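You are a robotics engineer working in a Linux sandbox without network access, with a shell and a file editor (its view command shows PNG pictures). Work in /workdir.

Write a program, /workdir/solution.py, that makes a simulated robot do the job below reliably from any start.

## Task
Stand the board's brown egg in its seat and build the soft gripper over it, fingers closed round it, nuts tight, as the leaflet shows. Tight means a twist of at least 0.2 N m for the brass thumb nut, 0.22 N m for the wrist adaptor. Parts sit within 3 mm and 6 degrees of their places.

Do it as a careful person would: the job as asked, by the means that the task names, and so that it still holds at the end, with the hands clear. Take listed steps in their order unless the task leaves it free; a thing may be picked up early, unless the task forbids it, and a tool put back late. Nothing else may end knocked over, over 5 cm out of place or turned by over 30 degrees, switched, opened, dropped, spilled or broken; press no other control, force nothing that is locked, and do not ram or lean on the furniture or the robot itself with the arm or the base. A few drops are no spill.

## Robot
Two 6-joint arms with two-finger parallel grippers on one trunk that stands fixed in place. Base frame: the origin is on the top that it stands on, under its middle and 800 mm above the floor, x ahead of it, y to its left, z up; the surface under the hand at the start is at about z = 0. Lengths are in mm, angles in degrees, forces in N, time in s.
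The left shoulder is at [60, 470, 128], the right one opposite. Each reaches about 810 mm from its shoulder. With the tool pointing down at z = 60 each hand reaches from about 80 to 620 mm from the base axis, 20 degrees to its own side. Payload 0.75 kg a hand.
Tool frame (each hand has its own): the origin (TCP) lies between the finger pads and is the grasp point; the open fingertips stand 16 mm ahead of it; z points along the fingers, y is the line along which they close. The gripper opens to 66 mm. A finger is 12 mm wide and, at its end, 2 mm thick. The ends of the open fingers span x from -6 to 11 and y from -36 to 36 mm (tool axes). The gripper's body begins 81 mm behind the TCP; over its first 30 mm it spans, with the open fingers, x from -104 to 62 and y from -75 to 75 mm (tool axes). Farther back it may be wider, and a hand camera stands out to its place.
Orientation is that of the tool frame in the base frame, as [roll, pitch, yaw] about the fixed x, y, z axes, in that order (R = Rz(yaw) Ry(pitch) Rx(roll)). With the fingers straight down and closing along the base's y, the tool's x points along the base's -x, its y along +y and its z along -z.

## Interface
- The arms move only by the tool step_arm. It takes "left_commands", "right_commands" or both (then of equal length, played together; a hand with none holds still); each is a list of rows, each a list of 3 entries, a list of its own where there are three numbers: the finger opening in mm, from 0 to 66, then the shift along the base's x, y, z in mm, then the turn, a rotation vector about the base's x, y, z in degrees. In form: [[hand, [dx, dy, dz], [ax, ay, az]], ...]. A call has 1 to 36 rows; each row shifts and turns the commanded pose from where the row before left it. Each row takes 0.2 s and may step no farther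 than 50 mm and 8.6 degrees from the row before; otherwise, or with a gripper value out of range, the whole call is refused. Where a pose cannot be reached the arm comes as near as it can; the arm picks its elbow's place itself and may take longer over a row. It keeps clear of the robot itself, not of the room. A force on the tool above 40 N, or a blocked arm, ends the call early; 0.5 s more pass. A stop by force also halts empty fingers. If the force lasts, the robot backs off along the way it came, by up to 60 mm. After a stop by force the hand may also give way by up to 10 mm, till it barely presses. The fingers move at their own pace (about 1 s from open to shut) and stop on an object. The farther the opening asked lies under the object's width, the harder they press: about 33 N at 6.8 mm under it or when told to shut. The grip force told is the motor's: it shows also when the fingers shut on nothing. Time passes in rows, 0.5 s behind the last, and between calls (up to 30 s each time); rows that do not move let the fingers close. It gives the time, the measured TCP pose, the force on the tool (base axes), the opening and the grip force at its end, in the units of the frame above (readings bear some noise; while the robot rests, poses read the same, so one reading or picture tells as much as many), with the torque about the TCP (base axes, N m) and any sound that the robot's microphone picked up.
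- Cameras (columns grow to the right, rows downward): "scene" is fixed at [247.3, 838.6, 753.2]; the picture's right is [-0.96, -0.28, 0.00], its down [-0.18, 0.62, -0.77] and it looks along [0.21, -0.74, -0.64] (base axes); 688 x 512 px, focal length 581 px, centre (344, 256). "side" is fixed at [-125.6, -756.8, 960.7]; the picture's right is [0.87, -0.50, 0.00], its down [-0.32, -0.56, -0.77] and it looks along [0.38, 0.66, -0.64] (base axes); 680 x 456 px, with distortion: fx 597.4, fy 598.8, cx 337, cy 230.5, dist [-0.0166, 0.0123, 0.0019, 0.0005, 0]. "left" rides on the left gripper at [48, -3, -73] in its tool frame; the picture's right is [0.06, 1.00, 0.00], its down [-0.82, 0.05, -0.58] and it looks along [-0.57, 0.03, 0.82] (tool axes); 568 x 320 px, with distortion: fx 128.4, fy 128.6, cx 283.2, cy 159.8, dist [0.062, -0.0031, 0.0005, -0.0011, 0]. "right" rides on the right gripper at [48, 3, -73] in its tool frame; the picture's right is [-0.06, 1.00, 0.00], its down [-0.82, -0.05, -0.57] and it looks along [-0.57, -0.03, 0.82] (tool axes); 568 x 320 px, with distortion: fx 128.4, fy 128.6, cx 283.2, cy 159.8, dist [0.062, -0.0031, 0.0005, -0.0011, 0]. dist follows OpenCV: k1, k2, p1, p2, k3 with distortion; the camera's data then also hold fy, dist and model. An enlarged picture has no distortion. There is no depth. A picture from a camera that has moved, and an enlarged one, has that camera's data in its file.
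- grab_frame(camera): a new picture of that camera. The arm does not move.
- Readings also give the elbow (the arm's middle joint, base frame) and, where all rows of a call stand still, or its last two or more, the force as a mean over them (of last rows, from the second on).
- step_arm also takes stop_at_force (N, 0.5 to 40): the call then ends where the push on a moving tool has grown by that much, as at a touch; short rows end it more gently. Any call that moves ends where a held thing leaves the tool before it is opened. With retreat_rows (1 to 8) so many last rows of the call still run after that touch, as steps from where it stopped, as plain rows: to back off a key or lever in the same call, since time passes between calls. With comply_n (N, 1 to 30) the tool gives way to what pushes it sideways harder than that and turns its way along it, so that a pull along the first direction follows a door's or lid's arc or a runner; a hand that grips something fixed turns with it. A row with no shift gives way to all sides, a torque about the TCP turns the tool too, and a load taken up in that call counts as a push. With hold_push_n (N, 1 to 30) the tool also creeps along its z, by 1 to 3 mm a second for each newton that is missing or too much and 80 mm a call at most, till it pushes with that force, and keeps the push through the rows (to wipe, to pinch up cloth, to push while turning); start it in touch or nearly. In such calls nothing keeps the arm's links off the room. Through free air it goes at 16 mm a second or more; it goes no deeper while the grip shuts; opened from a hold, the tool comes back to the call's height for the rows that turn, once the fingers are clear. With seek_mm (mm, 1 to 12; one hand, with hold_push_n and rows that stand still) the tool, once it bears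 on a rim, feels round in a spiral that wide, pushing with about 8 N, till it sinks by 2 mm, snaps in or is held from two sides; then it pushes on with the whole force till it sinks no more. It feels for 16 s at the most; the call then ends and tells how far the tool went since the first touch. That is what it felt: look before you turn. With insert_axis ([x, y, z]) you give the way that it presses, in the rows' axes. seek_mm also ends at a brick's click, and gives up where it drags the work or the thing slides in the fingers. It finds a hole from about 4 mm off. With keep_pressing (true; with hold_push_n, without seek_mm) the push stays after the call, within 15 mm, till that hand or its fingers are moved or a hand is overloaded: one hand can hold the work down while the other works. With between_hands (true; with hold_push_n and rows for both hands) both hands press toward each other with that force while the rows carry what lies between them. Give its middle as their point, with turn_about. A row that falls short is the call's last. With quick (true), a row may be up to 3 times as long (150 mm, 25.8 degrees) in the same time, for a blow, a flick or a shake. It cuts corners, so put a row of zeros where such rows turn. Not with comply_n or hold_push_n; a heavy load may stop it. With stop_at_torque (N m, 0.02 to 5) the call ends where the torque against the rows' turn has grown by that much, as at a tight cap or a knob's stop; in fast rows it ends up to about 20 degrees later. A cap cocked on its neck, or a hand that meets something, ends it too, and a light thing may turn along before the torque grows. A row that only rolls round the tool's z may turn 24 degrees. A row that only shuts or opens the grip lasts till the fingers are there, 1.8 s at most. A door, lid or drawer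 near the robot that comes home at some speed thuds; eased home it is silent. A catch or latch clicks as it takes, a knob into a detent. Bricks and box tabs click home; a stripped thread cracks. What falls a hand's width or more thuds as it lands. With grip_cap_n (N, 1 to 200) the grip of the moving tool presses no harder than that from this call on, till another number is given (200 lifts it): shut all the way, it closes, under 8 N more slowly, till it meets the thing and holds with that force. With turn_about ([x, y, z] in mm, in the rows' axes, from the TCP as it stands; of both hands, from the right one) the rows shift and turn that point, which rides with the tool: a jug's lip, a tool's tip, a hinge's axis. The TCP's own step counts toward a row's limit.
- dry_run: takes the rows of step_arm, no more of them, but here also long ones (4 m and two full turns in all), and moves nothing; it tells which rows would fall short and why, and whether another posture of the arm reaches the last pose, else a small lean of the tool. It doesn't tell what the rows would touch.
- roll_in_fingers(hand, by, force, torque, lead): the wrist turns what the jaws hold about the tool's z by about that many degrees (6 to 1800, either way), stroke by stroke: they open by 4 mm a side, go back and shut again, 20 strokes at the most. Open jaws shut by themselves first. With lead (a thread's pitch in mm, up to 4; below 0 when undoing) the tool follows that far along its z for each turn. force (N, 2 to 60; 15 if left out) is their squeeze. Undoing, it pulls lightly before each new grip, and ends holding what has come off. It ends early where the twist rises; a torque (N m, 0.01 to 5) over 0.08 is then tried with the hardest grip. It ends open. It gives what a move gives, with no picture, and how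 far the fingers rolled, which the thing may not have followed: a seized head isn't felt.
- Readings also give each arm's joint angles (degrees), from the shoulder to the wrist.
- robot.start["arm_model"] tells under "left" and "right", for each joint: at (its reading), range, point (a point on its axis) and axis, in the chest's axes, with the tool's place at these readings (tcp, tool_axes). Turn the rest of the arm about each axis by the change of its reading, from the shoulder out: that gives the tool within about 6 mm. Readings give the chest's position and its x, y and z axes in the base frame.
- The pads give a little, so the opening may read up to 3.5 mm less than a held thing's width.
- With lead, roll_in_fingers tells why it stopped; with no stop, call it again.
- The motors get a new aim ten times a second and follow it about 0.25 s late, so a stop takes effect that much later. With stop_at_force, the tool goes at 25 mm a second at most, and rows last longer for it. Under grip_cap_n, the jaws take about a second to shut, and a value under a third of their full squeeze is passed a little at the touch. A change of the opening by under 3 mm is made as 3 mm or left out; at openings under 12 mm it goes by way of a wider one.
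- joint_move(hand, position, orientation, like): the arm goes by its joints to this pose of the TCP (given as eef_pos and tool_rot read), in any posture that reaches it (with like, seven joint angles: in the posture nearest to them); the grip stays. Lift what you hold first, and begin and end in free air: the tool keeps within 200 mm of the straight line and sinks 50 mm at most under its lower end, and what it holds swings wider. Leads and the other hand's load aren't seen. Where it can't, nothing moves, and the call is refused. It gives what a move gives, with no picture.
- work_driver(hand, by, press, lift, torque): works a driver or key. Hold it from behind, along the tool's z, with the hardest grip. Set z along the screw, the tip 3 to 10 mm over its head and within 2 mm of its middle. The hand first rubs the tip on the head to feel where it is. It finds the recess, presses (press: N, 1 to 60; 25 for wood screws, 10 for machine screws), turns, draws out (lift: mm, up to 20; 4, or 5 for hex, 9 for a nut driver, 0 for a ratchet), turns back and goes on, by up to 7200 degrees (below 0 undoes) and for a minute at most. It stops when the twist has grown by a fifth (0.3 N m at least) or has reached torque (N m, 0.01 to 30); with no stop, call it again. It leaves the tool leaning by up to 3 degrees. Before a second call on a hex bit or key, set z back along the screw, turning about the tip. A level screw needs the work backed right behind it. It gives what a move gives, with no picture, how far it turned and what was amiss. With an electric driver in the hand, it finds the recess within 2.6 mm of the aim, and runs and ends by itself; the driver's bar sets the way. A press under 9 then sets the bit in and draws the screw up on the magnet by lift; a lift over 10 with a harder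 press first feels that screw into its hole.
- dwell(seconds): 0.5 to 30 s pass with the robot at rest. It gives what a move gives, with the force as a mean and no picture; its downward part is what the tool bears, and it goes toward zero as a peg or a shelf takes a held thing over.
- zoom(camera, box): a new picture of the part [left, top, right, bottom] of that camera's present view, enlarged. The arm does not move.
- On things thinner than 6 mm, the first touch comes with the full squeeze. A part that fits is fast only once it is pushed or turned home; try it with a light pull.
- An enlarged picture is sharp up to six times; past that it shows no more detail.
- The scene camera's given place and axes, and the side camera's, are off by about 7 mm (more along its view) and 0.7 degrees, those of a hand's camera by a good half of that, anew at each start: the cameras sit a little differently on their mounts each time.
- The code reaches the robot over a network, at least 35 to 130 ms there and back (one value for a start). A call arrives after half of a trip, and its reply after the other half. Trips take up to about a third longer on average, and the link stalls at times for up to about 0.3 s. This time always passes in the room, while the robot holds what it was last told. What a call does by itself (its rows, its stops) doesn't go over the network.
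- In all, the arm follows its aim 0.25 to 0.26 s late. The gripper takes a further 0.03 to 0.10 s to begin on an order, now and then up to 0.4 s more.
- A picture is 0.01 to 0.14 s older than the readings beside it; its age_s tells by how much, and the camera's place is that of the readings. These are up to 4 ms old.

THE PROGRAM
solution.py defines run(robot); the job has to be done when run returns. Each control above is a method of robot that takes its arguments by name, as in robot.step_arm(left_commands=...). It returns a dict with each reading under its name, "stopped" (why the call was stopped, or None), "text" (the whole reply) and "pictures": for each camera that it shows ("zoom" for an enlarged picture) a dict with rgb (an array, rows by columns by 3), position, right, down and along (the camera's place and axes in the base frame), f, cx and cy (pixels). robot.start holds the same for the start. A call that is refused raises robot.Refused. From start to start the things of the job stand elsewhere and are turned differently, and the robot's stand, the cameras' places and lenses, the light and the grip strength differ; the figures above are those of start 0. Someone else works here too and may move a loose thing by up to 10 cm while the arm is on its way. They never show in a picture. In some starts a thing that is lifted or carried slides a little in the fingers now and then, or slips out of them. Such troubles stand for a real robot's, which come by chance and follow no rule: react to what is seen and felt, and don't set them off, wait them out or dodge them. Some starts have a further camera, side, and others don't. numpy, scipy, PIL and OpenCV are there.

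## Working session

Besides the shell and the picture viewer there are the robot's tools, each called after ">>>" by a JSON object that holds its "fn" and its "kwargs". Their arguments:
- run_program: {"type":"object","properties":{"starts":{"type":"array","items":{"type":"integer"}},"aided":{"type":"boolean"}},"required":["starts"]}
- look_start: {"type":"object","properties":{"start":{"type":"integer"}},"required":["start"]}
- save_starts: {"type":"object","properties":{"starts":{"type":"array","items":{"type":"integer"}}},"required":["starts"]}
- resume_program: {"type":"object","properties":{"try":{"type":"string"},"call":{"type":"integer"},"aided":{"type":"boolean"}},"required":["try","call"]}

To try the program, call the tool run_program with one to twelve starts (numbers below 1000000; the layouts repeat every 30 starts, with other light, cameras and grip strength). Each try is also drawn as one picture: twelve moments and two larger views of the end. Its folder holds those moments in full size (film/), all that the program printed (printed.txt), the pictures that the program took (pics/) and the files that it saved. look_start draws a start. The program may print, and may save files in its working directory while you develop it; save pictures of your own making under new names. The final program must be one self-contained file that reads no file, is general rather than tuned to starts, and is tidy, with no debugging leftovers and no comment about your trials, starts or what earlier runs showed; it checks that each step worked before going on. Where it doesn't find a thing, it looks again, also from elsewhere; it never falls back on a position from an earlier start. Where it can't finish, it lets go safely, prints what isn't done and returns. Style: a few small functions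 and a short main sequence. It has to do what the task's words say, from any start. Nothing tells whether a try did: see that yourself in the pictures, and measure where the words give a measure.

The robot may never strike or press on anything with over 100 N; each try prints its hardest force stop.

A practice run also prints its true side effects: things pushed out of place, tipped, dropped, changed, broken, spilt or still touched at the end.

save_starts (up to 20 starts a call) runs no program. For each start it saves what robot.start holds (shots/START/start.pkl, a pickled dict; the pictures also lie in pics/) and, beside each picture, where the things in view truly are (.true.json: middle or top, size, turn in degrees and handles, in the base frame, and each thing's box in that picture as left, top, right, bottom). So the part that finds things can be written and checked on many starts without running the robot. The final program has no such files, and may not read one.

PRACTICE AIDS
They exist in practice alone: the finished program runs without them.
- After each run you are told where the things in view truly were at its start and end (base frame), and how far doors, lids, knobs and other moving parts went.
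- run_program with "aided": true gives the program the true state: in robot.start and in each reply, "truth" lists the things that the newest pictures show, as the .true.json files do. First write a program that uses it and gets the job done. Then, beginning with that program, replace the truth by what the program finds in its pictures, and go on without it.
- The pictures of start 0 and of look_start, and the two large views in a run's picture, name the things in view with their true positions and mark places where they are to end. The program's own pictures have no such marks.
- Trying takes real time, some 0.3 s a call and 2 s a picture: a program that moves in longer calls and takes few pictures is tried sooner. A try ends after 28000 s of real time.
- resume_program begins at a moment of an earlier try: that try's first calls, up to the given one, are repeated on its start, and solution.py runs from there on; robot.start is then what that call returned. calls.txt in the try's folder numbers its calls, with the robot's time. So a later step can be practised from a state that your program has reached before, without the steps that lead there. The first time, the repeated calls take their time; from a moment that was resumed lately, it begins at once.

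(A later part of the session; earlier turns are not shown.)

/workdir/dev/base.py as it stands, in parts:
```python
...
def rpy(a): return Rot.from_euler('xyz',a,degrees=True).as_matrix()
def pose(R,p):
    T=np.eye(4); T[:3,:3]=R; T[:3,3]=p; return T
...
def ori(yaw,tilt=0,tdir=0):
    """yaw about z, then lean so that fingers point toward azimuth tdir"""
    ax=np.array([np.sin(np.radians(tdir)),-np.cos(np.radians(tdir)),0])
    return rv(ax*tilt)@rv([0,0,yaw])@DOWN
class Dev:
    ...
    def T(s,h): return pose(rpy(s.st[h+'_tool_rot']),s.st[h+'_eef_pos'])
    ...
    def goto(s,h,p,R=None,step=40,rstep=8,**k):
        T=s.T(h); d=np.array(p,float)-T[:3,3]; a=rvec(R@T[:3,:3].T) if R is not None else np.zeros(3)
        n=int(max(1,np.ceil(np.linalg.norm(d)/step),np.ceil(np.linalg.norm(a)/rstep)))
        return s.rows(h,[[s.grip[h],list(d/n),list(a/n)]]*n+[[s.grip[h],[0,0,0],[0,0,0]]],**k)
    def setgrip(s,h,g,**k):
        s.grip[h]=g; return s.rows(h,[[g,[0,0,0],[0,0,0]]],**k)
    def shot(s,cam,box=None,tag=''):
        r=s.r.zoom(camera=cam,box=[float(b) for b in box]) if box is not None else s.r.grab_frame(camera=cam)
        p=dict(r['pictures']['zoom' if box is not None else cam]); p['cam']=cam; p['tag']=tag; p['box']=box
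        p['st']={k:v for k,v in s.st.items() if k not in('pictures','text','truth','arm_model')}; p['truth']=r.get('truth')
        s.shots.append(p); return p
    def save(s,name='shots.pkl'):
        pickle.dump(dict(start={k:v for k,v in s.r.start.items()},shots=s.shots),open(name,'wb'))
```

>>> {"fn": "run_program", "kwargs": {"starts": [0,30,60,90]}}

```text
start 0: the program ran to its end; ended at 92 s after 89 calls; force stops 0; side effects: none; picture: runs/005_start0/film.png
truly, at the start (base frame, mm): egg seat middle [219.0, 205.0, 18.0], turned 95.0 degrees; test egg middle [342.0, 362.0, 51.0], turned 94.0 degrees; gripper palm middle [490.0, 352.0, 52.0], turned -42.0 degrees; bellows finger middle [457.0, -44.0, 109.0], turned 0.0 degrees; seal ring middle [518.0, -156.0, 21.0], turned 102.0 degrees; bellows finger middle [457.0, -100.0, 109.0], turned 0.0 degrees; seal ring middle [413.0, -22.0, 28.0], turned 82.0 degrees; bellows finger middle [457.0, -156.0, 109.0], turned 0.0 degrees; seal ring middle [282.0, 184.0, 28.0], turned -9.0 degrees; air manifold middle [280.0, -65.0, 29.0], turned -90.0 degrees; brass thumb nut middle [347.0, 276.0, 30.0], turned -73.0 degrees; brass thumb nut middle [295.0, 284.0, 30.0], turned -174.0 degrees; brass thumb nut middle [263.0, 66.0, 30.0], turned -74.0 degrees; wrist adaptor middle [302.0, -194.0, 45.0], turned -32.0 degrees; inlet coupling middle [195.0, 256.0, 7.0], turned 111.0 degrees; trial stand middle [376.0, 100.0, 110.0], turned -90.0 degrees
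truly, at the end (base frame, mm): egg seat middle [219.0, 205.0, 18.0], turned 95.0 degrees; test egg middle [342.0, 362.0, 51.0], turned 94.0 degrees; gripper palm middle [490.0, 352.0, 52.0], turned -42.0 degrees; bellows finger middle [457.0, -44.0, 109.0], turned 0.0 degrees; bellows finger middle [457.0, -100.0, 109.0], turned 0.0 degrees; seal ring middle [413.0, -22.0, 28.0], turned 82.0 degrees; bellows finger middle [457.0, -156.0, 109.0], turned 0.0 degrees; seal ring middle [282.0, 184.0, 28.0], turned -9.0 degrees; air manifold middle [280.0, -65.0, 29.0], turned -90.0 degrees; brass thumb nut middle [347.0, 276.0, 30.0], turned -73.0 degrees; brass thumb nut middle [295.0, 284.0, 30.0], turned -174.0 degrees; brass thumb nut middle [263.0, 66.0, 30.0], turned -74.0 degrees; wrist adaptor middle [302.0, -194.0, 45.0], turned -32.0 degrees; inlet coupling middle [195.0, 256.0, 7.0], turned 111.0 degrees; egg middle [299.0, 458.0, 34.0], turned -167.0 degrees; left soft finger tip middle [305.0, -654.0, 108.0], turned to -0.0 degrees (shut 0.0, open 40.0)
truly, parts that move: left soft finger tip turns from 0 (shut) to 40 (open) degrees: -0 at the start, -0 to -0 on the way, -0 at the end
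5
left [180. 141. 300.] [182.5, 138.7, 302.4] [70.2, 1.3, 0.0, 74.2, -1.0, 105.5, 69.8] 37
left [214.  47. 200.] [209.3, 50.1, 197.1] [70.4, 17.4, 0.0, 72.6, 0.0, 90.3, 70.1] 39
left [214.  47. 130.] [215.4, 44.4, 127.2] [69.8, 8.6, 0.0, 101.0, 0.5, 50.9, 69.6] 41
left [180. 141. 130.] [185.3, 140.9, 132.6] [69.7, 1.2, 0.0, 107.2, -1.1, 71.2, 90.1] 43
left [180. 141. 300.] [179.0, 137.7, 296.4] [70.4, -6.1, 0.0, 84.4, -0.1, 92.6, 110.6] 45
left [317. 164. 300.] [311.5, 165.2, 306.5] [49.5, 10.1, 0.0, 61.8, 2.0, 108.4, 49.9] 47
right [ 317. -164.  300.] [315.6, -163.2, 294.6] [50.3, 10.3, 0.0, 63.9, -0.2, 106.3, 50.2] 51
right [ 317. -164.  300.] [317.8, -164.4, 300.3] [50.3, 11.0, 0.0, 61.8, -0.9, 107.9, 109.9] 54
right [ 317. -164.  300.] [316.7, -162.4, 301.3] [49.7, 12.2, 0.0, 60.0, 1.0, 109.6, -9.8] 57
right [ 317. -164.  300.] [319.3, -159.6, 296.4] [49.6, 12.2, 0.0, 60.9, 1.0, 108.1, -60.3] 60
right [ 253. -240.  300.] [255.8, -243.1, 305.8] [50.3, -9.5, 0.0, 85.7, -1.6, 104.0, -0.2] 62
right [ 253. -240.  300.] [249.6, -241.3, 300.1] [50.4, -29.8, 0.0, 109.2, -0.1, 70.7, 0.3] 64
right [ 253. -240.  300.] [252.6, -240.3, 299.9] [50.1, 2.9, 0.0, 75.0, -0.1, 122.1, 0.2] 66
right [381. -87. 280.] [380.5, -87.8, 276.4] [50.0, 20.5, 0.0, 53.6, 0.0, 91.6, 0.1] 68
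right [420. -41. 280.] [423.9, -37.1, 269.5] [50.0, 16.1, 0.0, 69.1, -0.3, 55.7, 0.1] 70
right [ 369. -102.  270.] [367.6, -102.0, 271.4] [51.2, 12.1, 0.0, 67.9, -2.7, 81.7, 70.8] 73
right [ 468. -280.  250.] [464.9, -282.5, 261.4] [23.7, 20.7, 0.0, 55.2, 2.6, 106.0, -34.8] 76
right [ 468. -280.  150.] [469.7, -284.1, 142.1] [24.4, 19.4, 0.0, 80.1, 0.1, 81.0, -35.2] 78
right [ 377. -322.  150.] [377.8, -322.2, 154.7] [25.1, -0.1, 0.0, 104.3, -0.2, 75.6, -35.2] 79
right [ 287. -364.  150.] [290.1, -362.6, 157.6] [25.6, -18.3, 0.0, 122.6, -0.7, 75.4, -4.6] 81
right [ 287. -364.  300.] [280.5, -365.3, 294.9] [25.7, -20.5, 0.0, 98.0, -0.3, 102.4, -4.5] 83
right [ 180. -141.  300.] [184.2, -139.6, 301.8] [69.8, 1.2, 0.0, 74.4, -0.7, 105.4, 69.6] 85
right [214. -47. 200.] [211.8, -51.2, 199.3] [70.2, 17.2, 0.0, 72.4, -0.2, 90.5, 70.3] 87
right [214. -47. 130.] [212.0, -43.5, 123.5] [70.3, 8.8, 0.0, 101.4, 0.2, 50.4, 70.2] 89
right [ 180. -141.  130.] [179.4, -140.0, 133.2] [70.5, 0.7, 0.0, 107.6, -0.7, 70.9, 89.9] 91
right [ 180. -141.  300.] [179.9, -139.7, 299.7] [70.1, -6.2, 0.0, 83.9, -0.2, 93.2, 110.3] 93
right [ 317. -164.  300.] [316.4, -165.6, 303.6] [49.1, 10.3, 0.0, 62.1, 1.7, 107.7, 49.9] 96

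start 30: the program ran to its end; ended at 98 s after 89 calls; force stops 0; side effects: none; picture: runs/005_start30/film.png
truly, at the start (base frame, mm): egg seat middle [219.0, 205.0, 18.0], turned 95.0 degrees; test egg middle [342.0, 362.0, 51.0], turned 94.0 degrees; gripper palm middle [490.0, 352.0, 52.0], turned -42.0 degrees; bellows finger middle [457.0, -44.0, 109.0], turned 0.0 degrees; seal ring middle [518.0, -156.0, 21.0], turned 102.0 degrees; bellows finger middle [457.0, -100.0, 109.0], turned 0.0 degrees; seal ring middle [413.0, -22.0, 28.0], turned 82.0 degrees; bellows finger middle [457.0, -156.0, 109.0], turned 0.0 degrees; seal ring middle [282.0, 184.0, 28.0], turned -9.0 degrees; air manifold middle [280.0, -65.0, 29.0], turned -90.0 degrees; brass thumb nut middle [347.0, 276.0, 30.0], turned -73.0 degrees; brass thumb nut middle [295.0, 284.0, 30.0], turned -174.0 degrees; brass thumb nut middle [263.0, 66.0, 30.0], turned -74.0 degrees; wrist adaptor middle [302.0, -194.0, 45.0], turned -32.0 degrees; inlet coupling middle [195.0, 256.0, 7.0], turned 111.0 degrees; trial stand middle [376.0, 100.0, 110.0], turned -90.0 degrees
truly, at the end (base frame, mm): egg seat middle [219.0, 205.0, 18.0], turned 95.0 degrees; test egg middle [342.0, 362.0, 51.0], turned 94.0 degrees; gripper palm middle [490.0, 352.0, 52.0], turned -42.0 degrees; bellows finger middle [457.0, -44.0, 109.0], turned 0.0 degrees; seal ring middle [518.0, -156.0, 21.0], turned 102.0 degrees; bellows finger middle [457.0, -100.0, 109.0], turned 0.0 degrees; seal ring middle [413.0, -22.0, 28.0], turned 82.0 degrees; bellows finger middle [457.0, -156.0, 109.0], turned 0.0 degrees; seal ring middle [282.0, 184.0, 28.0], turned -9.0 degrees; air manifold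 middle [280.0, -65.0, 29.0], turned -90.0 degrees; brass thumb nut middle [347.0, 276.0, 30.0], turned -73.0 degrees; brass thumb nut middle [295.0, 284.0, 30.0], turned -174.0 degrees; brass thumb nut middle [263.0, 66.0, 30.0], turned -74.0 degrees; wrist adaptor middle [302.0, -194.0, 45.0], turned -32.0 degrees; inlet coupling middle [195.0, 256.0, 7.0], turned 111.0 degrees; egg middle [299.0, 458.0, 34.0], turned -167.0 degrees
36
left [180. 141. 300.] [182.8, 141.9, 296.7] [69.9, 0.2, 0.0, 76.5, -0.7, 103.9, 69.6] 39
left [214.  47. 200.] [211.1, 47.7, 201.5] [70.4, 18.3, 0.0, 70.3, -0.2, 92.0, 70.2] 41
left [214.  47. 130.] [212.2, 45.0, 125.4] [70.3, 8.3, 0.0, 101.8, 0.0, 50.1, 69.8] 43
left [180. 141. 130.] [180.6, 137.9, 130.6] [70.4, 1.5, 0.0, 107.1, -0.7, 70.9, 90.5] 45
left [180. 141. 300.] [180.3, 139.8, 295.4] [70.4, -6.3, 0.0, 84.9, -0.7, 92.4, 110.7] 47
left [317. 164. 300.] [316.4, 165.7, 308.1] [48.8, 10.8, 0.0, 60.5, 2.3, 109.0, 49.8] 49
right [ 317. -164.  300.] [321.4, -165.4, 298.2] [49.4, 11.0, 0.0, 62.2, -0.1, 107.3, 49.1] 53
right [ 317. -164.  300.] [317.2, -163.2, 299.1] [50.6, 11.1, 0.0, 62.0, -1.1, 107.7, 110.3] 56
right [ 317. -164.  300.] [314.0, -160.7, 302.3] [50.1, 12.0, 0.0, 60.0, 1.1, 109.7, -9.5] 60
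right [ 317. -164.  300.] [318.9, -160.0, 296.3] [49.8, 11.8, 0.0, 61.4, 0.8, 107.7, -60.0] 62
right [ 253. -240.  300.] [254.4, -242.2, 305.9] [50.4, -9.5, 0.0, 85.6, -1.4, 104.2, -0.4] 64
right [ 253. -240.  300.] [249.4, -241.4, 300.6] [50.6, -29.8, 0.0, 109.0, -0.4, 70.9, 0.6] 67
right [ 253. -240.  300.] [252.0, -241.1, 299.4] [50.0, 2.3, 0.0, 75.7, -0.1, 121.4, 0.0] 69
right [381. -87. 280.] [381.3, -87.8, 277.7] [49.9, 21.0, 0.0, 52.6, 0.2, 92.4, 0.1] 71
right [420. -41. 280.] [423.3, -39.2, 267.7] [49.9, 15.7, 0.0, 70.0, -0.1, 55.3, 0.1] 73
right [ 369. -102.  270.] [365.8, -101.2, 269.9] [51.5, 11.8, 0.0, 68.7, -2.9, 81.0, 71.5] 76
right [ 468. -280.  250.] [467.0, -280.1, 262.9] [24.0, 21.9, 0.0, 53.1, 2.5, 107.3, -34.9] 79
right [ 468. -280.  150.] [470.3, -283.1, 148.3] [24.4, 19.3, 0.0, 79.1, 0.2, 82.0, -35.4] 80
right [ 377. -322.  150.] [376.1, -321.3, 150.3] [25.2, 0.0, 0.0, 105.1, 0.0, 74.8, -35.1] 82
right [ 287. -364.  150.] [287.5, -364.0, 154.9] [25.7, -18.8, 0.0, 123.6, -0.9, 74.9, -4.2] 84
right [ 287. -364.  300.] [283.0, -364.7, 299.8] [25.6, -19.8, 0.0, 96.5, -0.5, 103.3, -4.6] 86
right [ 180. -141.  300.] [184.5, -141.5, 295.7] [69.6, 0.2, 0.0, 76.8, -0.6, 103.5, 69.4] 89
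right [214. -47. 200.] [217.9, -50.0, 199.7] [69.6, 18.4, 0.0, 70.5, -0.4, 91.8, 69.7] 91
right [214. -47. 130.] [210.9, -44.5, 125.4] [70.4, 8.4, 0.0, 101.7, 0.2, 50.3, 70.0] 93
right [ 180. -141.  130.] [176.5, -141.5, 133.5] [70.8, 0.4, 0.0, 107.9, -0.6, 71.1, 90.6] 95
right [ 180. -141.  300.] [178.2, -138.4, 295.3] [70.7, -6.4, 0.0, 85.0, -0.5, 92.1, 110.3] 97
right [ 317. -164.  300.] [319.1, -163.3, 304.9] [48.9, 11.2, 0.0, 60.6, 1.8, 108.3, 50.2] 99

start 60: the program ran to its end; ended at 91 s after 89 calls; force stops 0; side effects: none; picture: runs/005_start60/film.png
truly, at the start (base frame, mm): egg seat middle [219.0, 205.0, 18.0], turned 95.0 degrees; test egg middle [342.0, 362.0, 51.0], turned 94.0 degrees; gripper palm middle [490.0, 352.0, 52.0], turned -42.0 degrees; bellows finger middle [457.0, -44.0, 109.0], turned 0.0 degrees; seal ring middle [518.0, -156.0, 21.0], turned 102.0 degrees; bellows finger middle [457.0, -100.0, 109.0], turned 0.0 degrees; seal ring middle [413.0, -22.0, 28.0], turned 82.0 degrees; bellows finger middle [457.0, -156.0, 109.0], turned 0.0 degrees; seal ring middle [282.0, 184.0, 28.0], turned -9.0 degrees; air manifold middle [280.0, -65.0, 29.0], turned -90.0 degrees; brass thumb nut middle [347.0, 276.0, 30.0], turned -73.0 degrees; brass thumb nut middle [295.0, 284.0, 30.0], turned -174.0 degrees; brass thumb nut middle [263.0, 66.0, 30.0], turned -74.0 degrees; wrist adaptor middle [302.0, -194.0, 45.0], turned -32.0 degrees; inlet coupling middle [195.0, 256.0, 7.0], turned 111.0 degrees; trial stand middle [376.0, 100.0, 110.0], turned -90.0 degrees
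truly, at the end (base frame, mm): egg seat middle [219.0, 205.0, 18.0], turned 95.0 degrees; test egg middle [342.0, 362.0, 51.0], turned 94.0 degrees; gripper palm middle [490.0, 352.0, 52.0], turned -42.0 degrees; bellows finger middle [457.0, -44.0, 109.0], turned 0.0 degrees; seal ring middle [518.0, -156.0, 21.0], turned 102.0 degrees; bellows finger middle [457.0, -100.0, 109.0], turned 0.0 degrees; seal ring middle [413.0, -22.0, 28.0], turned 82.0 degrees; bellows finger middle [457.0, -156.0, 109.0], turned 0.0 degrees; seal ring middle [282.0, 184.0, 28.0], turned -9.0 degrees; air manifold middle [280.0, -65.0, 29.0], turned -90.0 degrees; brass thumb nut middle [347.0, 276.0, 30.0], turned -73.0 degrees; brass thumb nut middle [295.0, 284.0, 30.0], turned -174.0 degrees; brass thumb nut middle [263.0, 66.0, 30.0], turned -74.0 degrees; wrist adaptor middle [302.0, -194.0, 45.0], turned -32.0 degrees; inlet coupling middle [195.0, 256.0, 7.0], turned 111.0 degrees; egg middle [299.0, 458.0, 34.0], turned -167.0 degrees
4
left [180. 141. 300.] [181.2, 142.9, 297.6] [70.2, 0.3, 0.0, 76.3, -0.9, 104.6, 70.0] 36
left [214.  47. 200.] [211.6, 48.3, 200.9] [70.3, 17.9, 0.0, 71.1, -0.2, 91.3, 70.4] 38
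left [214.  47. 130.] [213.5, 44.7, 126.2] [70.1, 8.3, 0.0, 101.6, 0.0, 50.4, 69.8] 40
left [180. 141. 130.] [181.4, 141.8, 135.1] [70.0, 0.6, 0.0, 107.4, -0.6, 71.4, 89.9] 42
left [180. 141. 300.] [183.8, 140.2, 294.4] [69.6, -6.1, 0.0, 84.8, -0.4, 92.4, 110.4] 44
left [317. 164. 300.] [312.4, 163.9, 305.2] [49.4, 10.3, 0.0, 61.8, 2.2, 108.2, 50.0] 46
right [ 317. -164.  300.] [315.6, -165.9, 296.9] [50.1, 10.0, 0.0, 63.8, -0.2, 106.6, 50.0] 50
right [ 317. -164.  300.] [317.9, -163.6, 298.4] [50.5, 10.9, 0.0, 62.2, -1.3, 107.4, 109.9] 52
right [ 317. -164.  300.] [313.7, -161.5, 299.8] [50.0, 11.7, 0.0, 61.0, 1.2, 109.1, -9.6] 56
right [ 317. -164.  300.] [318.1, -160.9, 299.6] [49.7, 11.7, 0.0, 60.9, 1.0, 108.2, -60.2] 58
right [ 253. -240.  300.] [256.1, -242.6, 301.7] [50.2, -9.3, 0.0, 86.3, -1.4, 103.7, -0.2] 60
right [ 253. -240.  300.] [251.3, -240.7, 300.8] [50.4, -29.6, 0.0, 108.9, -0.4, 70.7, 0.7] 63
right [ 253. -240.  300.] [251.3, -240.0, 299.1] [50.1, 2.4, 0.0, 75.6, 0.3, 121.5, 0.1] 65
right [381. -87. 280.] [379.4, -88.9, 274.9] [50.1, 20.2, 0.0, 54.4, -0.1, 91.4, 0.0] 67
right [420. -41. 280.] [422.7, -37.0, 270.8] [50.1, 15.9, 0.0, 69.3, 0.0, 55.6, 0.0] 69
right [ 369. -102.  270.] [367.4, -101.2, 271.7] [51.4, 12.1, 0.0, 67.9, -2.9, 81.5, 70.8] 72
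right [ 468. -280.  250.] [467.5, -280.8, 259.5] [23.9, 21.8, 0.0, 53.8, 2.2, 106.8, -34.7] 75
right [ 468. -280.  150.] [469.5, -285.1, 145.6] [24.2, 19.2, 0.0, 79.7, 0.1, 81.7, -35.3] 76
right [ 377. -322.  150.] [375.6, -320.5, 155.2] [25.5, -0.5, 0.0, 104.7, -0.3, 75.3, -35.0] 78
right [ 287. -364.  150.] [286.8, -362.1, 153.5] [25.9, -18.5, 0.0, 123.6, -0.6, 74.8, -3.7] 80
right [ 287. -364.  300.] [283.8, -364.4, 297.6] [25.6, -19.8, 0.0, 96.9, -0.4, 102.7, -4.8] 82
right [ 180. -141.  300.] [182.9, -142.7, 299.6] [69.9, 0.1, 0.0, 76.1, -0.7, 104.4, 70.0] 84
right [214. -47. 200.] [214.1, -48.5, 198.0] [70.1, 18.2, 0.0, 71.1, -0.3, 91.1, 70.1] 86
right [214. -47. 130.] [212.1, -45.6, 125.4] [70.2, 8.3, 0.0, 101.7, 0.4, 50.5, 69.5] 88
right [ 180. -141.  130.] [179.9, -139.7, 135.6] [70.5, 0.9, 0.0, 106.9, -0.8, 71.8, 90.8] 90
right [ 180. -141.  300.] [178.7, -140.1, 295.5] [70.5, -6.7, 0.0, 85.2, -0.5, 92.1, 110.4] 92
right [ 317. -164.  300.] [318.0, -164.1, 305.5] [48.9, 11.1, 0.0, 60.6, 2.0, 108.5, 49.6] 94

start 90: the program ran to its end; ended at 101 s after 89 calls; force stops 0; side effects: none; picture: runs/005_start90/film.png
truly, at the start (base frame, mm): egg seat middle [219.0, 205.0, 18.0], turned 95.0 degrees; test egg middle [342.0, 362.0, 51.0], turned 94.0 degrees; gripper palm middle [490.0, 352.0, 52.0], turned -42.0 degrees; bellows finger middle [457.0, -44.0, 109.0], turned 0.0 degrees; seal ring middle [518.0, -156.0, 21.0], turned 102.0 degrees; bellows finger middle [457.0, -100.0, 109.0], turned 0.0 degrees; seal ring middle [413.0, -22.0, 28.0], turned 82.0 degrees; bellows finger middle [457.0, -156.0, 109.0], turned 0.0 degrees; seal ring middle [282.0, 184.0, 28.0], turned -9.0 degrees; air manifold middle [280.0, -65.0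, 29.0], turned -90.0 degrees; brass thumb nut middle [347.0, 276.0, 30.0], turned -73.0 degrees; brass thumb nut middle [295.0, 284.0, 30.0], turned -174.0 degrees; brass thumb nut middle [263.0, 66.0, 30.0], turned -74.0 degrees; wrist adaptor middle [302.0, -194.0, 45.0], turned -32.0 degrees; inlet coupling middle [195.0, 256.0, 7.0], turned 111.0 degrees; trial stand middle [376.0, 100.0, 110.0], turned -90.0 degrees
truly, at the end (base frame, mm): egg seat middle [219.0, 205.0, 18.0], turned 95.0 degrees; test egg middle [342.0, 362.0, 51.0], turned 94.0 degrees; gripper palm middle [490.0, 352.0, 52.0], turned -42.0 degrees; bellows finger middle [457.0, -44.0, 109.0], turned 0.0 degrees; seal ring middle [518.0, -156.0, 21.0], turned 102.0 degrees; bellows finger middle [457.0, -100.0, 109.0], turned 0.0 degrees; seal ring middle [413.0, -22.0, 28.0], turned 82.0 degrees; bellows finger middle [457.0, -156.0, 109.0], turned 0.0 degrees; seal ring middle [282.0, 184.0, 28.0], turned -9.0 degrees; air manifold middle [280.0, -65.0, 29.0], turned -90.0 degrees; brass thumb nut middle [347.0, 276.0, 30.0], turned -73.0 degrees; brass thumb nut middle [295.0, 284.0, 30.0], turned -174.0 degrees; brass thumb nut middle [263.0, 66.0, 30.0], turned -74.0 degrees; wrist adaptor middle [302.0, -194.0, 45.0], turned -32.0 degrees; inlet coupling middle [195.0, 256.0, 7.0], turned 111.0 degrees; egg middle [299.0, 458.0, 34.0], turned -167.0 degrees
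36
left [180. 141. 300.] [182.2, 142.8, 298.9] [69.9, 0.3, 0.0, 76.0, -0.7, 104.7, 69.6] 38
left [214.  47. 200.] [210.1, 49.8, 197.7] [70.4, 17.5, 0.0, 72.2, -0.2, 90.6, 70.2] 41
left [214.  47. 130.] [213.1, 43.3, 125.7] [70.2, 8.4, 0.0, 101.5, 0.4, 50.0, 70.0] 43
left [180. 141. 130.] [182.1, 140.2, 136.2] [70.2, 1.1, 0.0, 106.6, -0.9, 72.2, 90.1] 45
left [180. 141. 300.] [181.7, 142.9, 292.9] [69.7, -7.0, 0.0, 86.0, -0.1, 91.9, 110.2] 47
left [317. 164. 300.] [314.7, 161.8, 305.7] [49.4, 10.8, 0.0, 61.0, 2.1, 108.2, 50.3] 49
right [ 317. -164.  300.] [315.3, -164.5, 295.7] [50.2, 10.1, 0.0, 63.9, -0.2, 106.4, 49.9] 53
right [ 317. -164.  300.] [318.3, -165.5, 301.2] [50.2, 11.0, 0.0, 61.6, -1.1, 108.2, 109.8] 56
right [ 317. -164.  300.] [315.5, -161.5, 299.7] [49.9, 11.9, 0.0, 60.6, 1.0, 109.1, -9.6] 60
right [ 317. -164.  300.] [318.8, -160.2, 296.8] [49.7, 11.9, 0.0, 61.2, 0.9, 107.9, -60.1] 62
right [ 253. -240.  300.] [254.1, -243.5, 303.7] [50.3, -9.8, 0.0, 86.4, -1.4, 103.7, 0.0] 65
right [ 253. -240.  300.] [251.6, -240.4, 301.4] [50.5, -29.5, 0.0, 108.8, -0.5, 70.7, 0.4] 67
right [ 253. -240.  300.] [251.2, -241.6, 299.6] [50.0, 2.3, 0.0, 75.8, 0.2, 121.7, -0.1] 69
right [381. -87. 280.] [381.3, -88.2, 274.7] [49.9, 20.9, 0.0, 53.3, 0.0, 92.0, -0.1] 71
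right [420. -41. 280.] [422.8, -37.2, 269.9] [49.9, 15.7, 0.0, 69.8, 0.3, 55.1, 0.0] 73
right [ 369. -102.  270.] [368.0, -101.4, 271.7] [51.2, 12.5, 0.0, 67.2, -2.7, 82.3, 70.9] 76
right [ 468. -280.  250.] [466.5, -281.9, 260.9] [23.7, 21.2, 0.0, 54.5, 2.6, 106.3, -35.0] 79
right [ 468. -280.  150.] [465.4, -282.6, 141.8] [24.7, 19.0, 0.0, 80.8, 0.3, 81.1, -35.3] 81
right [ 377. -322.  150.] [380.4, -322.8, 156.6] [24.7, 0.2, 0.0, 103.6, 0.0, 76.0, -35.2] 83
right [ 287. -364.  150.] [286.9, -363.3, 154.9] [25.9, -19.0, 0.0, 123.7, -1.1, 74.8, -4.1] 85
right [ 287. -364.  300.] [284.7, -362.2, 298.0] [25.9, -19.3, 0.0, 96.5, -0.4, 102.9, -4.5] 87
right [ 180. -141.  300.] [182.7, -143.4, 299.2] [69.9, 0.0, 0.0, 76.3, -0.9, 104.3, 69.7] 89
right [214. -47. 200.] [215.4, -49.4, 198.4] [69.8, 18.2, 0.0, 71.1, -0.2, 91.3, 70.3] 91
right [214. -47. 130.] [213.6, -45.5, 124.8] [70.1, 8.3, 0.0, 101.8, 0.1, 50.2, 70.4] 93
right [ 180. -141.  130.] [177.3, -138.3, 135.2] [70.8, 0.8, 0.0, 107.1, -0.5, 71.3, 90.1] 95
right [ 180. -141.  300.] [176.4, -139.8, 298.2] [70.8, -6.6, 0.0, 84.6, -0.3, 92.8, 110.5] 98
right [ 317. -164.  300.] [318.2, -164.0, 304.6] [49.0, 11.1, 0.0, 60.8, 1.8, 108.4, 50.2] 100
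```

```bash
cd /workdir; cat > dev/mont.py <<'EOF'
import sys,pickle
from PIL import Image, ImageDraw
import numpy as np
def mont(ims,cols,out='/workdir/pics/m.png',scale=1,labels=None):
    ims=[Image.fromarray(np.asarray(i)) for i in ims]
    w=int(max(i.width for i in ims)*scale); h=int(max(i.height for i in ims)*scale)
    W=Image.new('RGB',(w*cols,h*((len(ims)+cols-1)//cols)))
    for k,im in enumerate(ims):
        im=im.resize((int(im.width*scale),int(im.height*scale)),Image.LANCZOS)
        ImageDraw.Draw(im).text((3,3),str(labels[k] if labels else k),fill=(255,0,0))
        W.paste(im,((k%cols)*w,(k//cols)*h))
    W.save(out)
if __name__=='__main__':
    D=pickle.load(open(sys.argv[1],'rb'))['shots']; idx=eval(sys.argv[2])
    mont([D[i]['rgb'] for i in idx],int(sys.argv[3]),scale=float(sys.argv[4]) if len(sys.argv)>4 else 1,labels=[f"{i} {D[i]['tag']}" for i in idx])
EOF
python3 dev/mont.py runs/005_start0/shots.pkl "[0,1,3,5,8,11,17,18,32]" 3
```

```text
(no output)
```

View /workdir/pics/m.png

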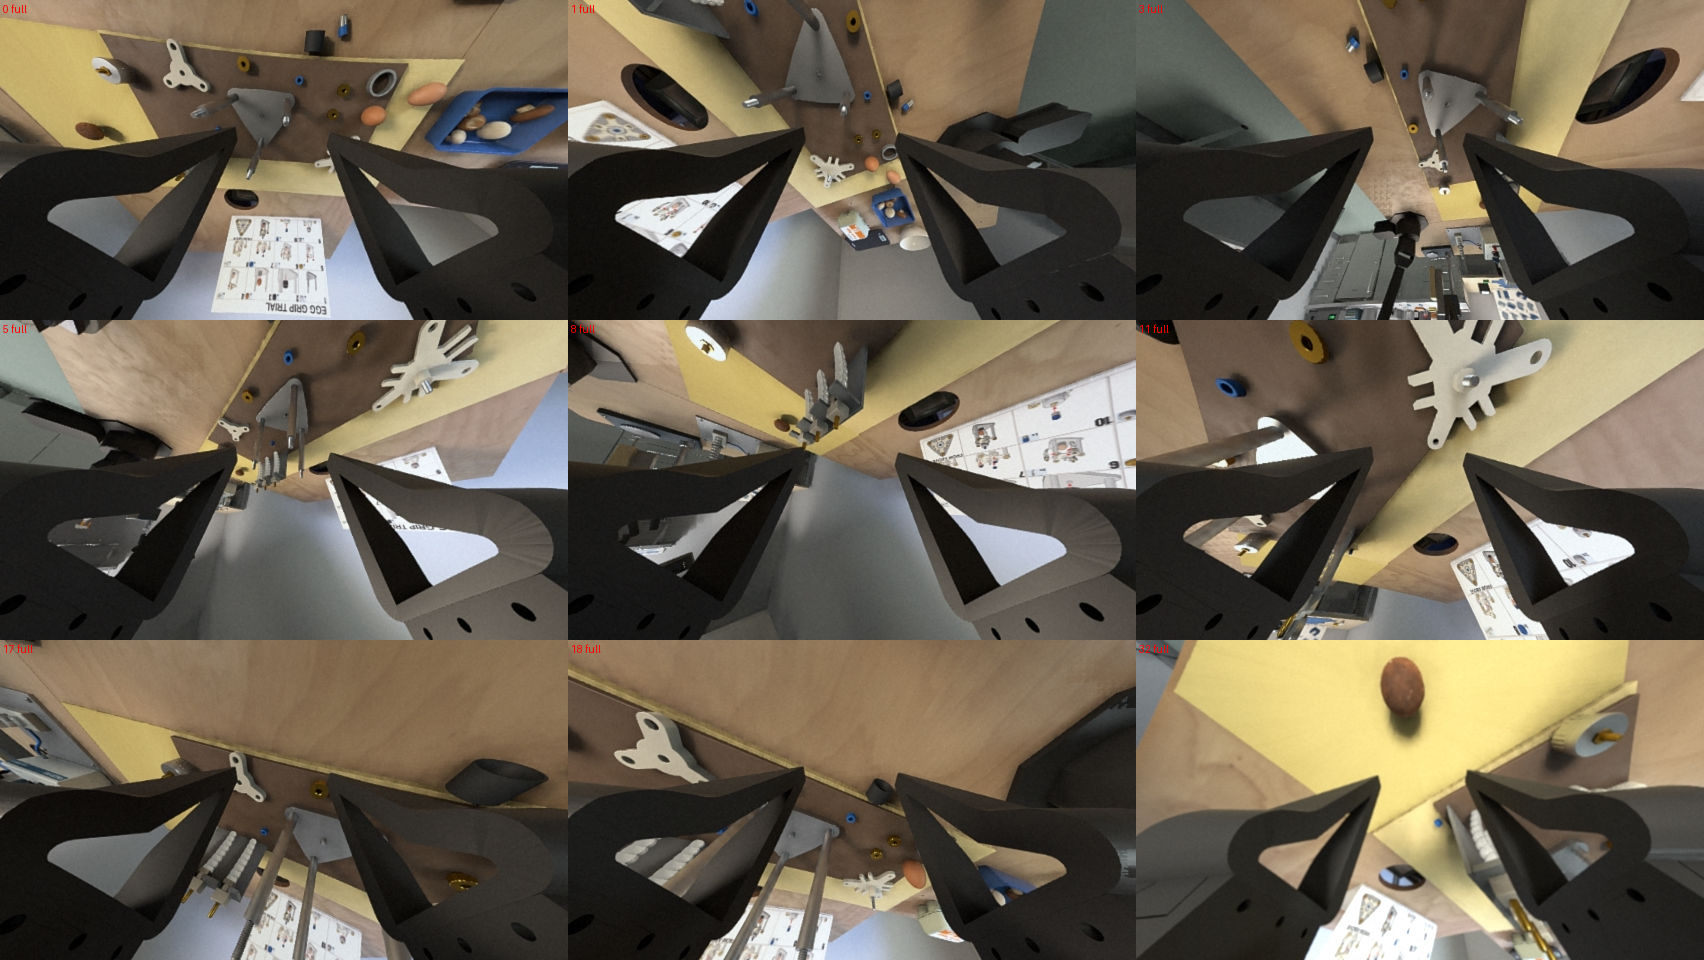

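```bash
cd /workdir; cat >> dev/base.py <<'EOF'
def proj(p,X):
    R=np.array([p['right'],p['down'],p['along']]); c=(np.atleast_2d(X)-p['position'])@R.T
    x=c[:,:2]/c[:,2:]
    if p.get('dist') is not None:
        k1,k2,p1,p2,k3=p['dist']; r2=(x**2).sum(1,keepdims=True); a,b=x[:,:1],x[:,1:]
        x=x*(1+k1*r2+k2*r2**2+k3*r2**3)+np.hstack([2*p1*a*b+p2*(r2+2*a*a),p1*(r2+2*b*b)+2*p2*a*b])
    return x*[p['f'],p.get('fy',p['f'])]+[p['cx'],p['cy']], c[:,2]
def aim(d,cam,X,zoom,tag=''):
    p=dict(d.r.start['pictures'][cam])
    if cam in('left','right'):
        T0=pose(rpy(d.r.start[cam+'_tool_rot']),d.r.start[cam+'_eef_pos']); M=d.T(cam)@np.linalg.inv(T0)
        p['position']=M[:3,:3]@p['position']+M[:3,3]
        for k in('right','down','along'): p[k]=M[:3,:3]@p[k]
    uv=proj(p,X)[0][0]; H,W=p['rgb'].shape[:2]; h=np.array([W,H])/zoom/2
    uv=np.clip(uv,h,[W,H]-h)
    return d.shot(cam,[*(uv-h),*(uv+h)],tag)
EOF
cat > solution.py <<'EOF'
import sys; sys.path.insert(0,'/workdir/dev')
from base import *
def run(robot):
    d=Dev(robot); t0=time.time()
    d.goto('right',[150,-450,330],ori(0)); d.goto('left',[150,450,330],ori(0))
    tr={(t['name'],tuple(t['centre'])):t for t in robot.start['truth']}
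    for c in('scene','side'):
        p=d.shot(c,tag='full')
        for t in p['truth']: tr[(t['name'],tuple(t['centre']))]=t
    tr=list(tr.values())
    st=[t for t in tr if t['name']=='trial stand'][0]; S=np.array(st['centre'])
    for c in('scene','side'):
        for X,z in(([0,0,0],2.5),([80,-200,0],3),([0,200,-80],2.5),([0,-200,-80],2.5),([0,0,80],6),([0,0,-70],5),([80,-144,40],6),([80,-256,40],6),([80,-200,-30],6)):
            aim(d,c,S+X,z,'static')
        d.shot(c,[0,0,*robot.start['pictures'][c]['rgb'].shape[1::-1]],'fullzoom')
        for t in tr:
            if t['name'] in('gripper palm','air manifold','wrist adaptor','test egg'): aim(d,c,t['centre'],6,t['name'])
    open('log.txt','a').write(f'{time.time()-t0} {len(d.shots)}\n')
    for h,sg in(('left',1),('right',-1)):
        for t in tr:
            X=np.array(t['centre'],float)
            if t['name'] in('trial stand','bellows finger','egg') or 'size' not in t or 'tip' in t['name'] or (X[1]>S[1])!=(h=='left'): continue
            if np.hypot(*(X[:2]-S[:2]))<150 or (abs(X[0]-S[0]-80)<110 and abs(X[1]-S[1]+200)<170): z=250
            else: z=t['foot_top_z'][1]+50
            d.goto(h,[*d.T(h)[:2,3],300]); d.goto(h,[X[0]+15,X[1],300],ori(0)); d.goto(h,[X[0]+15,X[1],z],ori(0))
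            aim(d,h,X,4 if t['size'][0]<60 else 2,t['name'])
        d.goto(h,[*d.T(h)[:2,3],300])
        d.goto(h,[S[0]-60,S[1]+sg*170,300],ori(0))
        for g in(66,40,20,0):
            d.setgrip(h,g); d.setgrip(h,g)
            aim(d,h,d.T(h)[:3,3],2,f'grip{g}')
        for c in('scene','side'):
            aim(d,c,d.T(h)[:3,3]+[0,0,70],3.5,'hand')
        d.setgrip(h,66)
        for yaw in(0,-45*sg,-90*sg,-135*sg):
            d.goto(h,[S[0]-60,S[1]+sg*170,300],ori(yaw))
            for c in('scene','side'):
                aim(d,c,d.T(h)[:3,3]+[0,0,70],3,'hand')
        d.goto(h,[150,450*sg,330],ori(0))
    d.save()
EOF
```

```text
(no output)
```

>>> {"fn": "run_program", "kwargs": {"starts": [0,22,1], "aided": true}}

```text
start 0: the program ran to its end; ended at 111 s after 140 calls; force stops 0; side effects: none; picture: runs/006_start0/film.png
truly, at the start (base frame, mm): egg seat middle [219.0, 205.0, 18.0], turned 95.0 degrees; test egg middle [342.0, 362.0, 51.0], turned 94.0 degrees; gripper palm middle [490.0, 352.0, 52.0], turned -42.0 degrees; bellows finger middle [457.0, -44.0, 109.0], turned 0.0 degrees; seal ring middle [518.0, -156.0, 21.0], turned 102.0 degrees; bellows finger middle [457.0, -100.0, 109.0], turned 0.0 degrees; seal ring middle [413.0, -22.0, 28.0], turned 82.0 degrees; bellows finger middle [457.0, -156.0, 109.0], turned 0.0 degrees; seal ring middle [282.0, 184.0, 28.0], turned -9.0 degrees; air manifold middle [280.0, -65.0, 29.0], turned -90.0 degrees; brass thumb nut middle [347.0, 276.0, 30.0], turned -73.0 degrees; brass thumb nut middle [295.0, 284.0, 30.0], turned -174.0 degrees; brass thumb nut middle [263.0, 66.0, 30.0], turned -74.0 degrees; wrist adaptor middle [302.0, -194.0, 45.0], turned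 -32.0 degrees; inlet coupling middle [195.0, 256.0, 7.0], turned 111.0 degrees; trial stand middle [376.0, 100.0, 110.0], turned -90.0 degrees
truly, at the end (base frame, mm): egg seat middle [219.0, 205.0, 18.0], turned 95.0 degrees; test egg middle [342.0, 362.0, 51.0], turned 94.0 degrees; gripper palm middle [490.0, 352.0, 52.0], turned -42.0 degrees; bellows finger middle [457.0, -44.0, 109.0], turned 0.0 degrees; bellows finger middle [457.0, -100.0, 109.0], turned 0.0 degrees; seal ring middle [413.0, -22.0, 28.0], turned 82.0 degrees; bellows finger middle [457.0, -156.0, 109.0], turned 0.0 degrees; seal ring middle [282.0, 184.0, 28.0], turned -9.0 degrees; air manifold middle [280.0, -65.0, 29.0], turned -90.0 degrees; brass thumb nut middle [347.0, 276.0, 30.0], turned -73.0 degrees; brass thumb nut middle [295.0, 284.0, 30.0], turned -174.0 degrees; brass thumb nut middle [263.0, 66.0, 30.0], turned -74.0 degrees; wrist adaptor middle [302.0, -194.0, 45.0], turned -32.0 degrees; inlet coupling middle [195.0, 256.0, 7.0], turned 111.0 degrees; egg middle [299.0, 458.0, 34.0], turned -167.0 degrees; left soft finger tip middle [305.0, -654.0, 108.0], turned to -0.0 degrees (shut 0.0, open 40.0)
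truly, parts that move: left soft finger tip turns from 0 (shut) to 40 (open) degrees: -0 at the start, -0 to -0 on the way, -0 at the end; left soft finger upper link turns from 0 (shut) to 40 (open) degrees: -0.1 at the start, -0.1 to -0.1 on the way, -0.1 at the end

start 22: the program ran to its end; ended at 115 s after 144 calls; force stops 0; side effects: none; picture: runs/006_start22/film.png
truly, at the start (base frame, mm): egg seat middle [503.0, -33.0, 37.0], turned 92.0 degrees; test egg middle [251.0, -9.0, 51.0], turned -162.0 degrees; gripper palm middle [477.0, 202.0, 52.0], turned -85.0 degrees; bellows finger middle [457.0, -194.0, 109.0], turned 0.0 degrees; seal ring middle [280.0, -146.0, 28.0], turned -171.0 degrees; bellows finger middle [456.0, -250.0, 109.0], turned 0.0 degrees; seal ring middle [498.0, -266.0, 28.0], turned 51.0 degrees; bellows finger middle [456.0, -306.0, 109.0], turned 0.0 degrees; seal ring middle [518.0, -304.0, 21.0], turned 84.0 degrees; air manifold middle [280.0, -215.0, 29.0], turned -90.0 degrees; brass thumb nut middle [307.0, 117.0, 30.0], turned 8.0 degrees; brass thumb nut middle [492.0, 33.0, 30.0], turned 173.0 degrees; brass thumb nut middle [203.0, 67.0, 8.0], turned -23.0 degrees; wrist adaptor middle [384.0, -271.0, 45.0], turned -11.0 degrees; inlet coupling middle [190.0, 225.0, 7.0], turned -130.0 degrees; trial stand middle [376.0, -50.0, 110.0], turned -90.0 degrees
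truly, at the end (base frame, mm): egg seat middle [503.0, -33.0, 37.0], turned 92.0 degrees; test egg middle [251.0, -9.0, 51.0], turned -162.0 degrees; gripper palm middle [477.0, 202.0, 52.0], turned -85.0 degrees; bellows finger middle [457.0, -194.0, 109.0], turned 0.0 degrees; seal ring middle [280.0, -146.0, 28.0], turned -171.0 degrees; bellows finger middle [456.0, -250.0, 109.0], turned 0.0 degrees; seal ring middle [498.0, -266.0, 28.0], turned 51.0 degrees; bellows finger middle [456.0, -306.0, 109.0], turned 0.0 degrees; seal ring middle [518.0, -304.0, 21.0], turned 84.0 degrees; air manifold middle [280.0, -215.0, 29.0], turned -90.0 degrees; brass thumb nut middle [307.0, 117.0, 30.0], turned 8.0 degrees; brass thumb nut middle [492.0, 33.0, 30.0], turned 173.0 degrees; brass thumb nut middle [203.0, 67.0, 8.0], turned -23.0 degrees; wrist adaptor middle [384.0, -271.0, 45.0], turned -11.0 degrees; inlet coupling middle [190.0, 225.0, 7.0], turned -130.0 degrees; egg cup middle [190.0, 620.0, 31.0], turned -90.0 degrees

start 1: the program ran to its end; ended at 116 s after 140 calls; force stops 0; side effects: none; picture: runs/006_start1/film.png
truly, at the start (base frame, mm): egg seat middle [217.0, 31.0, 18.0], turned 91.0 degrees; test egg middle [73.0, 232.0, 20.0], turned -135.0 degrees; gripper palm middle [501.0, 202.0, 52.0], turned 166.0 degrees; bellows finger middle [456.0, -144.0, 109.0], turned 0.0 degrees; seal ring middle [340.0, 204.0, 28.0], turned 77.0 degrees; bellows finger middle [456.0, -200.0, 109.0], turned 0.0 degrees; seal ring middle [397.0, -149.0, 28.0], turned -166.0 degrees; bellows finger middle [456.0, -256.0, 109.0], turned 0.0 degrees; seal ring middle [502.0, -144.0, 28.0], turned 51.0 degrees; air manifold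 middle [376.0, -286.0, 29.0], turned 49.0 degrees; brass thumb nut middle [347.0, 260.0, 30.0], turned -90.0 degrees; brass thumb nut middle [478.0, 90.0, 30.0], turned -5.0 degrees; brass thumb nut middle [269.0, 113.0, 30.0], turned 53.0 degrees; wrist adaptor middle [253.0, -336.0, 21.0], turned 0.0 degrees; inlet coupling middle [332.0, 101.0, 30.0], turned 3.0 degrees; trial stand middle [376.0, 0.0, 110.0], turned -90.0 degrees
truly, at the end (base frame, mm): egg seat middle [217.0, 31.0, 18.0], turned 91.0 degrees; test egg middle [73.0, 232.0, 20.0], turned -135.0 degrees; gripper palm middle [501.0, 202.0, 52.0], turned 166.0 degrees; bellows finger middle [456.0, -144.0, 109.0], turned 0.0 degrees; seal ring middle [340.0, 204.0, 28.0], turned 77.0 degrees; bellows finger middle [456.0, -200.0, 109.0], turned 0.0 degrees; seal ring middle [397.0, -149.0, 28.0], turned -166.0 degrees; bellows finger middle [456.0, -256.0, 109.0], turned 0.0 degrees; seal ring middle [502.0, -144.0, 28.0], turned 51.0 degrees; air manifold middle [376.0, -286.0, 29.0], turned 49.0 degrees; brass thumb nut middle [347.0, 260.0, 30.0], turned -90.0 degrees; brass thumb nut middle [478.0, 90.0, 30.0], turned -5.0 degrees; brass thumb nut middle [269.0, 113.0, 30.0], turned 53.0 degrees; wrist adaptor middle [253.0, -336.0, 21.0], turned 0.0 degrees; inlet coupling middle [332.0, 101.0, 30.0], turned 3.0 degrees; egg middle [299.0, 358.0, 34.0], turned -167.0 degrees
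```

```bash
cd /workdir; cat runs/006*/log.txt; python3 -c "
import pickle
for s in (0,22,1):
    D=pickle.load(open(f'runs/006_start{s}/shots.pkl','rb'))['shots']
    print(s,' '.join(f\"{i}:{p['cam'][:2]}/{p['tag'].split()[-1]}\" for i,p in enumerate(D)))
    for p in D:
        if p['tag'] in('fullzoom','grip66'): print({k:v for k,v in p.items() if k in('f','fy','cx','cy','dist','box')},p['rgb'].shape)
"
```

```text
19.10911202430725 30
19.474045276641846 30
19.444326162338257 30
0 0:sc/full 1:si/full 2:sc/static 3:sc/static 4:sc/static 5:sc/static 6:sc/static 7:sc/static 8:sc/static 9:sc/static 10:sc/static 11:sc/fullzoom 12:sc/egg 13:sc/palm 14:sc/manifold 15:sc/adaptor 16:si/static 17:si/static 18:si/static 19:si/static 20:si/static 21:si/static 22:si/static 23:si/static 24:si/static 25:si/fullzoom 26:si/egg 27:si/palm 28:si/manifold 29:si/adaptor 30:le/seat 31:le/egg 32:le/palm 33:le/ring 34:le/nut 35:le/nut 36:le/coupling 37:le/grip66 38:le/grip40 39:le/grip20 40:le/grip0 41:sc/hand 42:si/hand 43:sc/hand 44:si/hand 45:sc/hand 46:si/hand 47:sc/hand 48:si/hand 49:sc/hand 50:si/hand 51:ri/ring 52:ri/ring 53:ri/manifold 54:ri/nut 55:ri/adaptor 56:ri/grip66 57:ri/grip40 58:ri/grip20 59:ri/grip0 60:sc/hand 61:si/hand 62:sc/hand 63:si/hand 64:sc/hand 65:si/hand 66:sc/hand 67:si/hand 68:sc/hand 69:si/hand
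{'f': 580.9, 'cx': 344.0, 'cy': 256.0, 'box': [0, 0, 688, 512]} (512, 688, 3)
{'f': 593.5, 'cx': 337.3, 'cy': 231.0, 'box': [0, 0, 680, 456]} (455, 680, 3)
{'f': 262.2, 'cx': 282.2, 'cy': 166.5, 'box': [np.float64(141.72476299862848), np.float64(76.16179681171565), np.float64(425.7247629986285), np.float64(236.16179681171565)]} (319, 568, 3)
{'f': 262.1, 'cx': 282.1, 'cy': 168.9, 'box': [np.float64(141.82640355733918), np.float64(74.94204887512365), np.float64(425.8264035573392), np.float64(234.94204887512365)]} (319, 568, 3)
22 0:sc/full 1:si/full 2:sc/static 3:sc/static 4:sc/static 5:sc/static 6:sc/static 7:sc/static 8:sc/static 9:sc/static 10:sc/static 11:sc/fullzoom 12:sc/egg 13:sc/palm 14:sc/manifold 15:sc/adaptor 16:si/static 17:si/static 18:si/static 19:si/static 20:si/static 21:si/static 22:si/static 23:si/static 24:si/static 25:si/fullzoom 26:si/egg 27:si/palm 28:si/manifold 29:si/adaptor 30:le/seat 31:le/egg 32:le/palm 33:le/nut 34:le/nut 35:le/nut 36:le/coupling 37:le/cup 38:le/grip66 39:le/grip40 40:le/grip20 41:le/grip0 42:sc/hand 43:si/hand 44:sc/hand 45:si/hand 46:sc/hand 47:si/hand 48:sc/hand 49:si/hand 50:sc/hand 51:si/hand 52:ri/ring 53:ri/ring 54:ri/ring 55:ri/manifold 56:ri/adaptor 57:ri/grip66 58:ri/grip40 59:ri/grip20 60:ri/grip0 61:sc/hand 62:si/hand 63:sc/hand 64:si/hand 65:sc/hand 66:si/hand 67:sc/hand 68:si/hand 69:sc/hand 70:si/hand
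{'f': 626.7, 'cx': 344.0, 'cy': 256.0, 'box': [0, 0, 688, 512]} (512, 688, 3)
{'f': 593.5, 'cx': 337.3, 'cy': 231.0, 'box': [0, 0, 680, 456]} (455, 680, 3)
{'f': 262.1, 'cx': 284.4, 'cy': 167.4, 'box': [np.float64(140.45347952259635), np.float64(75.70704199795091), np.float64(424.45347952259635), np.float64(235.7070419979509)]} (319, 568, 3)
{'f': 262.2, 'cx': 284.4, 'cy': 166.5, 'box': [np.float64(140.49359717326786), np.float64(76.22842823117952), np.float64(424.49359717326786), np.float64(236.22842823117952)]} (319, 568, 3)
1 0:sc/full 1:si/full 2:sc/static 3:sc/static 4:sc/static 5:sc/static 6:sc/static 7:sc/static 8:sc/static 9:sc/static 10:sc/static 11:sc/fullzoom 12:sc/egg 13:sc/palm 14:sc/manifold 15:sc/adaptor 16:si/static 17:si/static 18:si/static 19:si/static 20:si/static 21:si/static 22:si/static 23:si/static 24:si/static 25:si/fullzoom 26:si/egg 27:si/palm 28:si/manifold 29:si/adaptor 30:le/seat 31:le/egg 32:le/palm 33:le/ring 34:le/nut 35:le/nut 36:le/nut 37:le/coupling 38:le/grip66 39:le/grip40 40:le/grip20 41:le/grip0 42:sc/hand 43:si/hand 44:sc/hand 45:si/hand 46:sc/hand 47:si/hand 48:sc/hand 49:si/hand 50:sc/hand 51:si/hand 52:ri/ring 53:ri/ring 54:ri/manifold 55:ri/adaptor 56:ri/grip66 57:ri/grip40 58:ri/grip20 59:ri/grip0 60:sc/hand 61:si/hand 62:sc/hand 63:si/hand 64:sc/hand 65:si/hand 66:sc/hand 67:si/hand 68:sc/hand 69:si/hand
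{'f': 585.9, 'cx': 344.0, 'cy': 256.0, 'box': [0, 0, 688, 512]} (512, 688, 3)
{'f': 541.7, 'cx': 337.3, 'cy': 230.9, 'box': [0, 0, 680, 456]} (455, 680, 3)
{'f': 262.1, 'cx': 281.7, 'cy': 166.9, 'box': [np.float64(142.02522032656236), np.float64(76.02247889802103), np.float64(426.02522032656236), np.float64(236.02247889802103)]} (319, 568, 3)
{'f': 262.1, 'cx': 282.4, 'cy': 168.9, 'box': [np.float64(141.63692100077634), np.float64(74.94370713478403), np.float64(425.63692100077634), np.float64(234.94370713478403)]} (319, 568, 3)
```

```bash
cd /workdir; python3 - <<'EOF'
import pickle,sys
sys.path.insert(0,'dev')
from mont import mont
D={s:pickle.load(open(f'runs/006_start{s}/shots.pkl','rb'))['shots'] for s in (0,22,1)}
L=[(0,30),(0,31),(0,32),(0,33),(0,34),(0,36),(0,51),(0,53),(0,55),(22,30),(22,35),(22,36),(1,30),(1,31),(1,55)]
mont([D[s][i]['rgb'] for s,i in L],3,labels=L)
L=[(0,37),(0,38),(0,39),(0,40),(0,56),(0,59),(22,38),(22,41),(22,57)]
mont([D[s][i]['rgb'] for s,i in L],3,labels=L,out='pics/m2.png')
EOF
```

```text
(no output)
```

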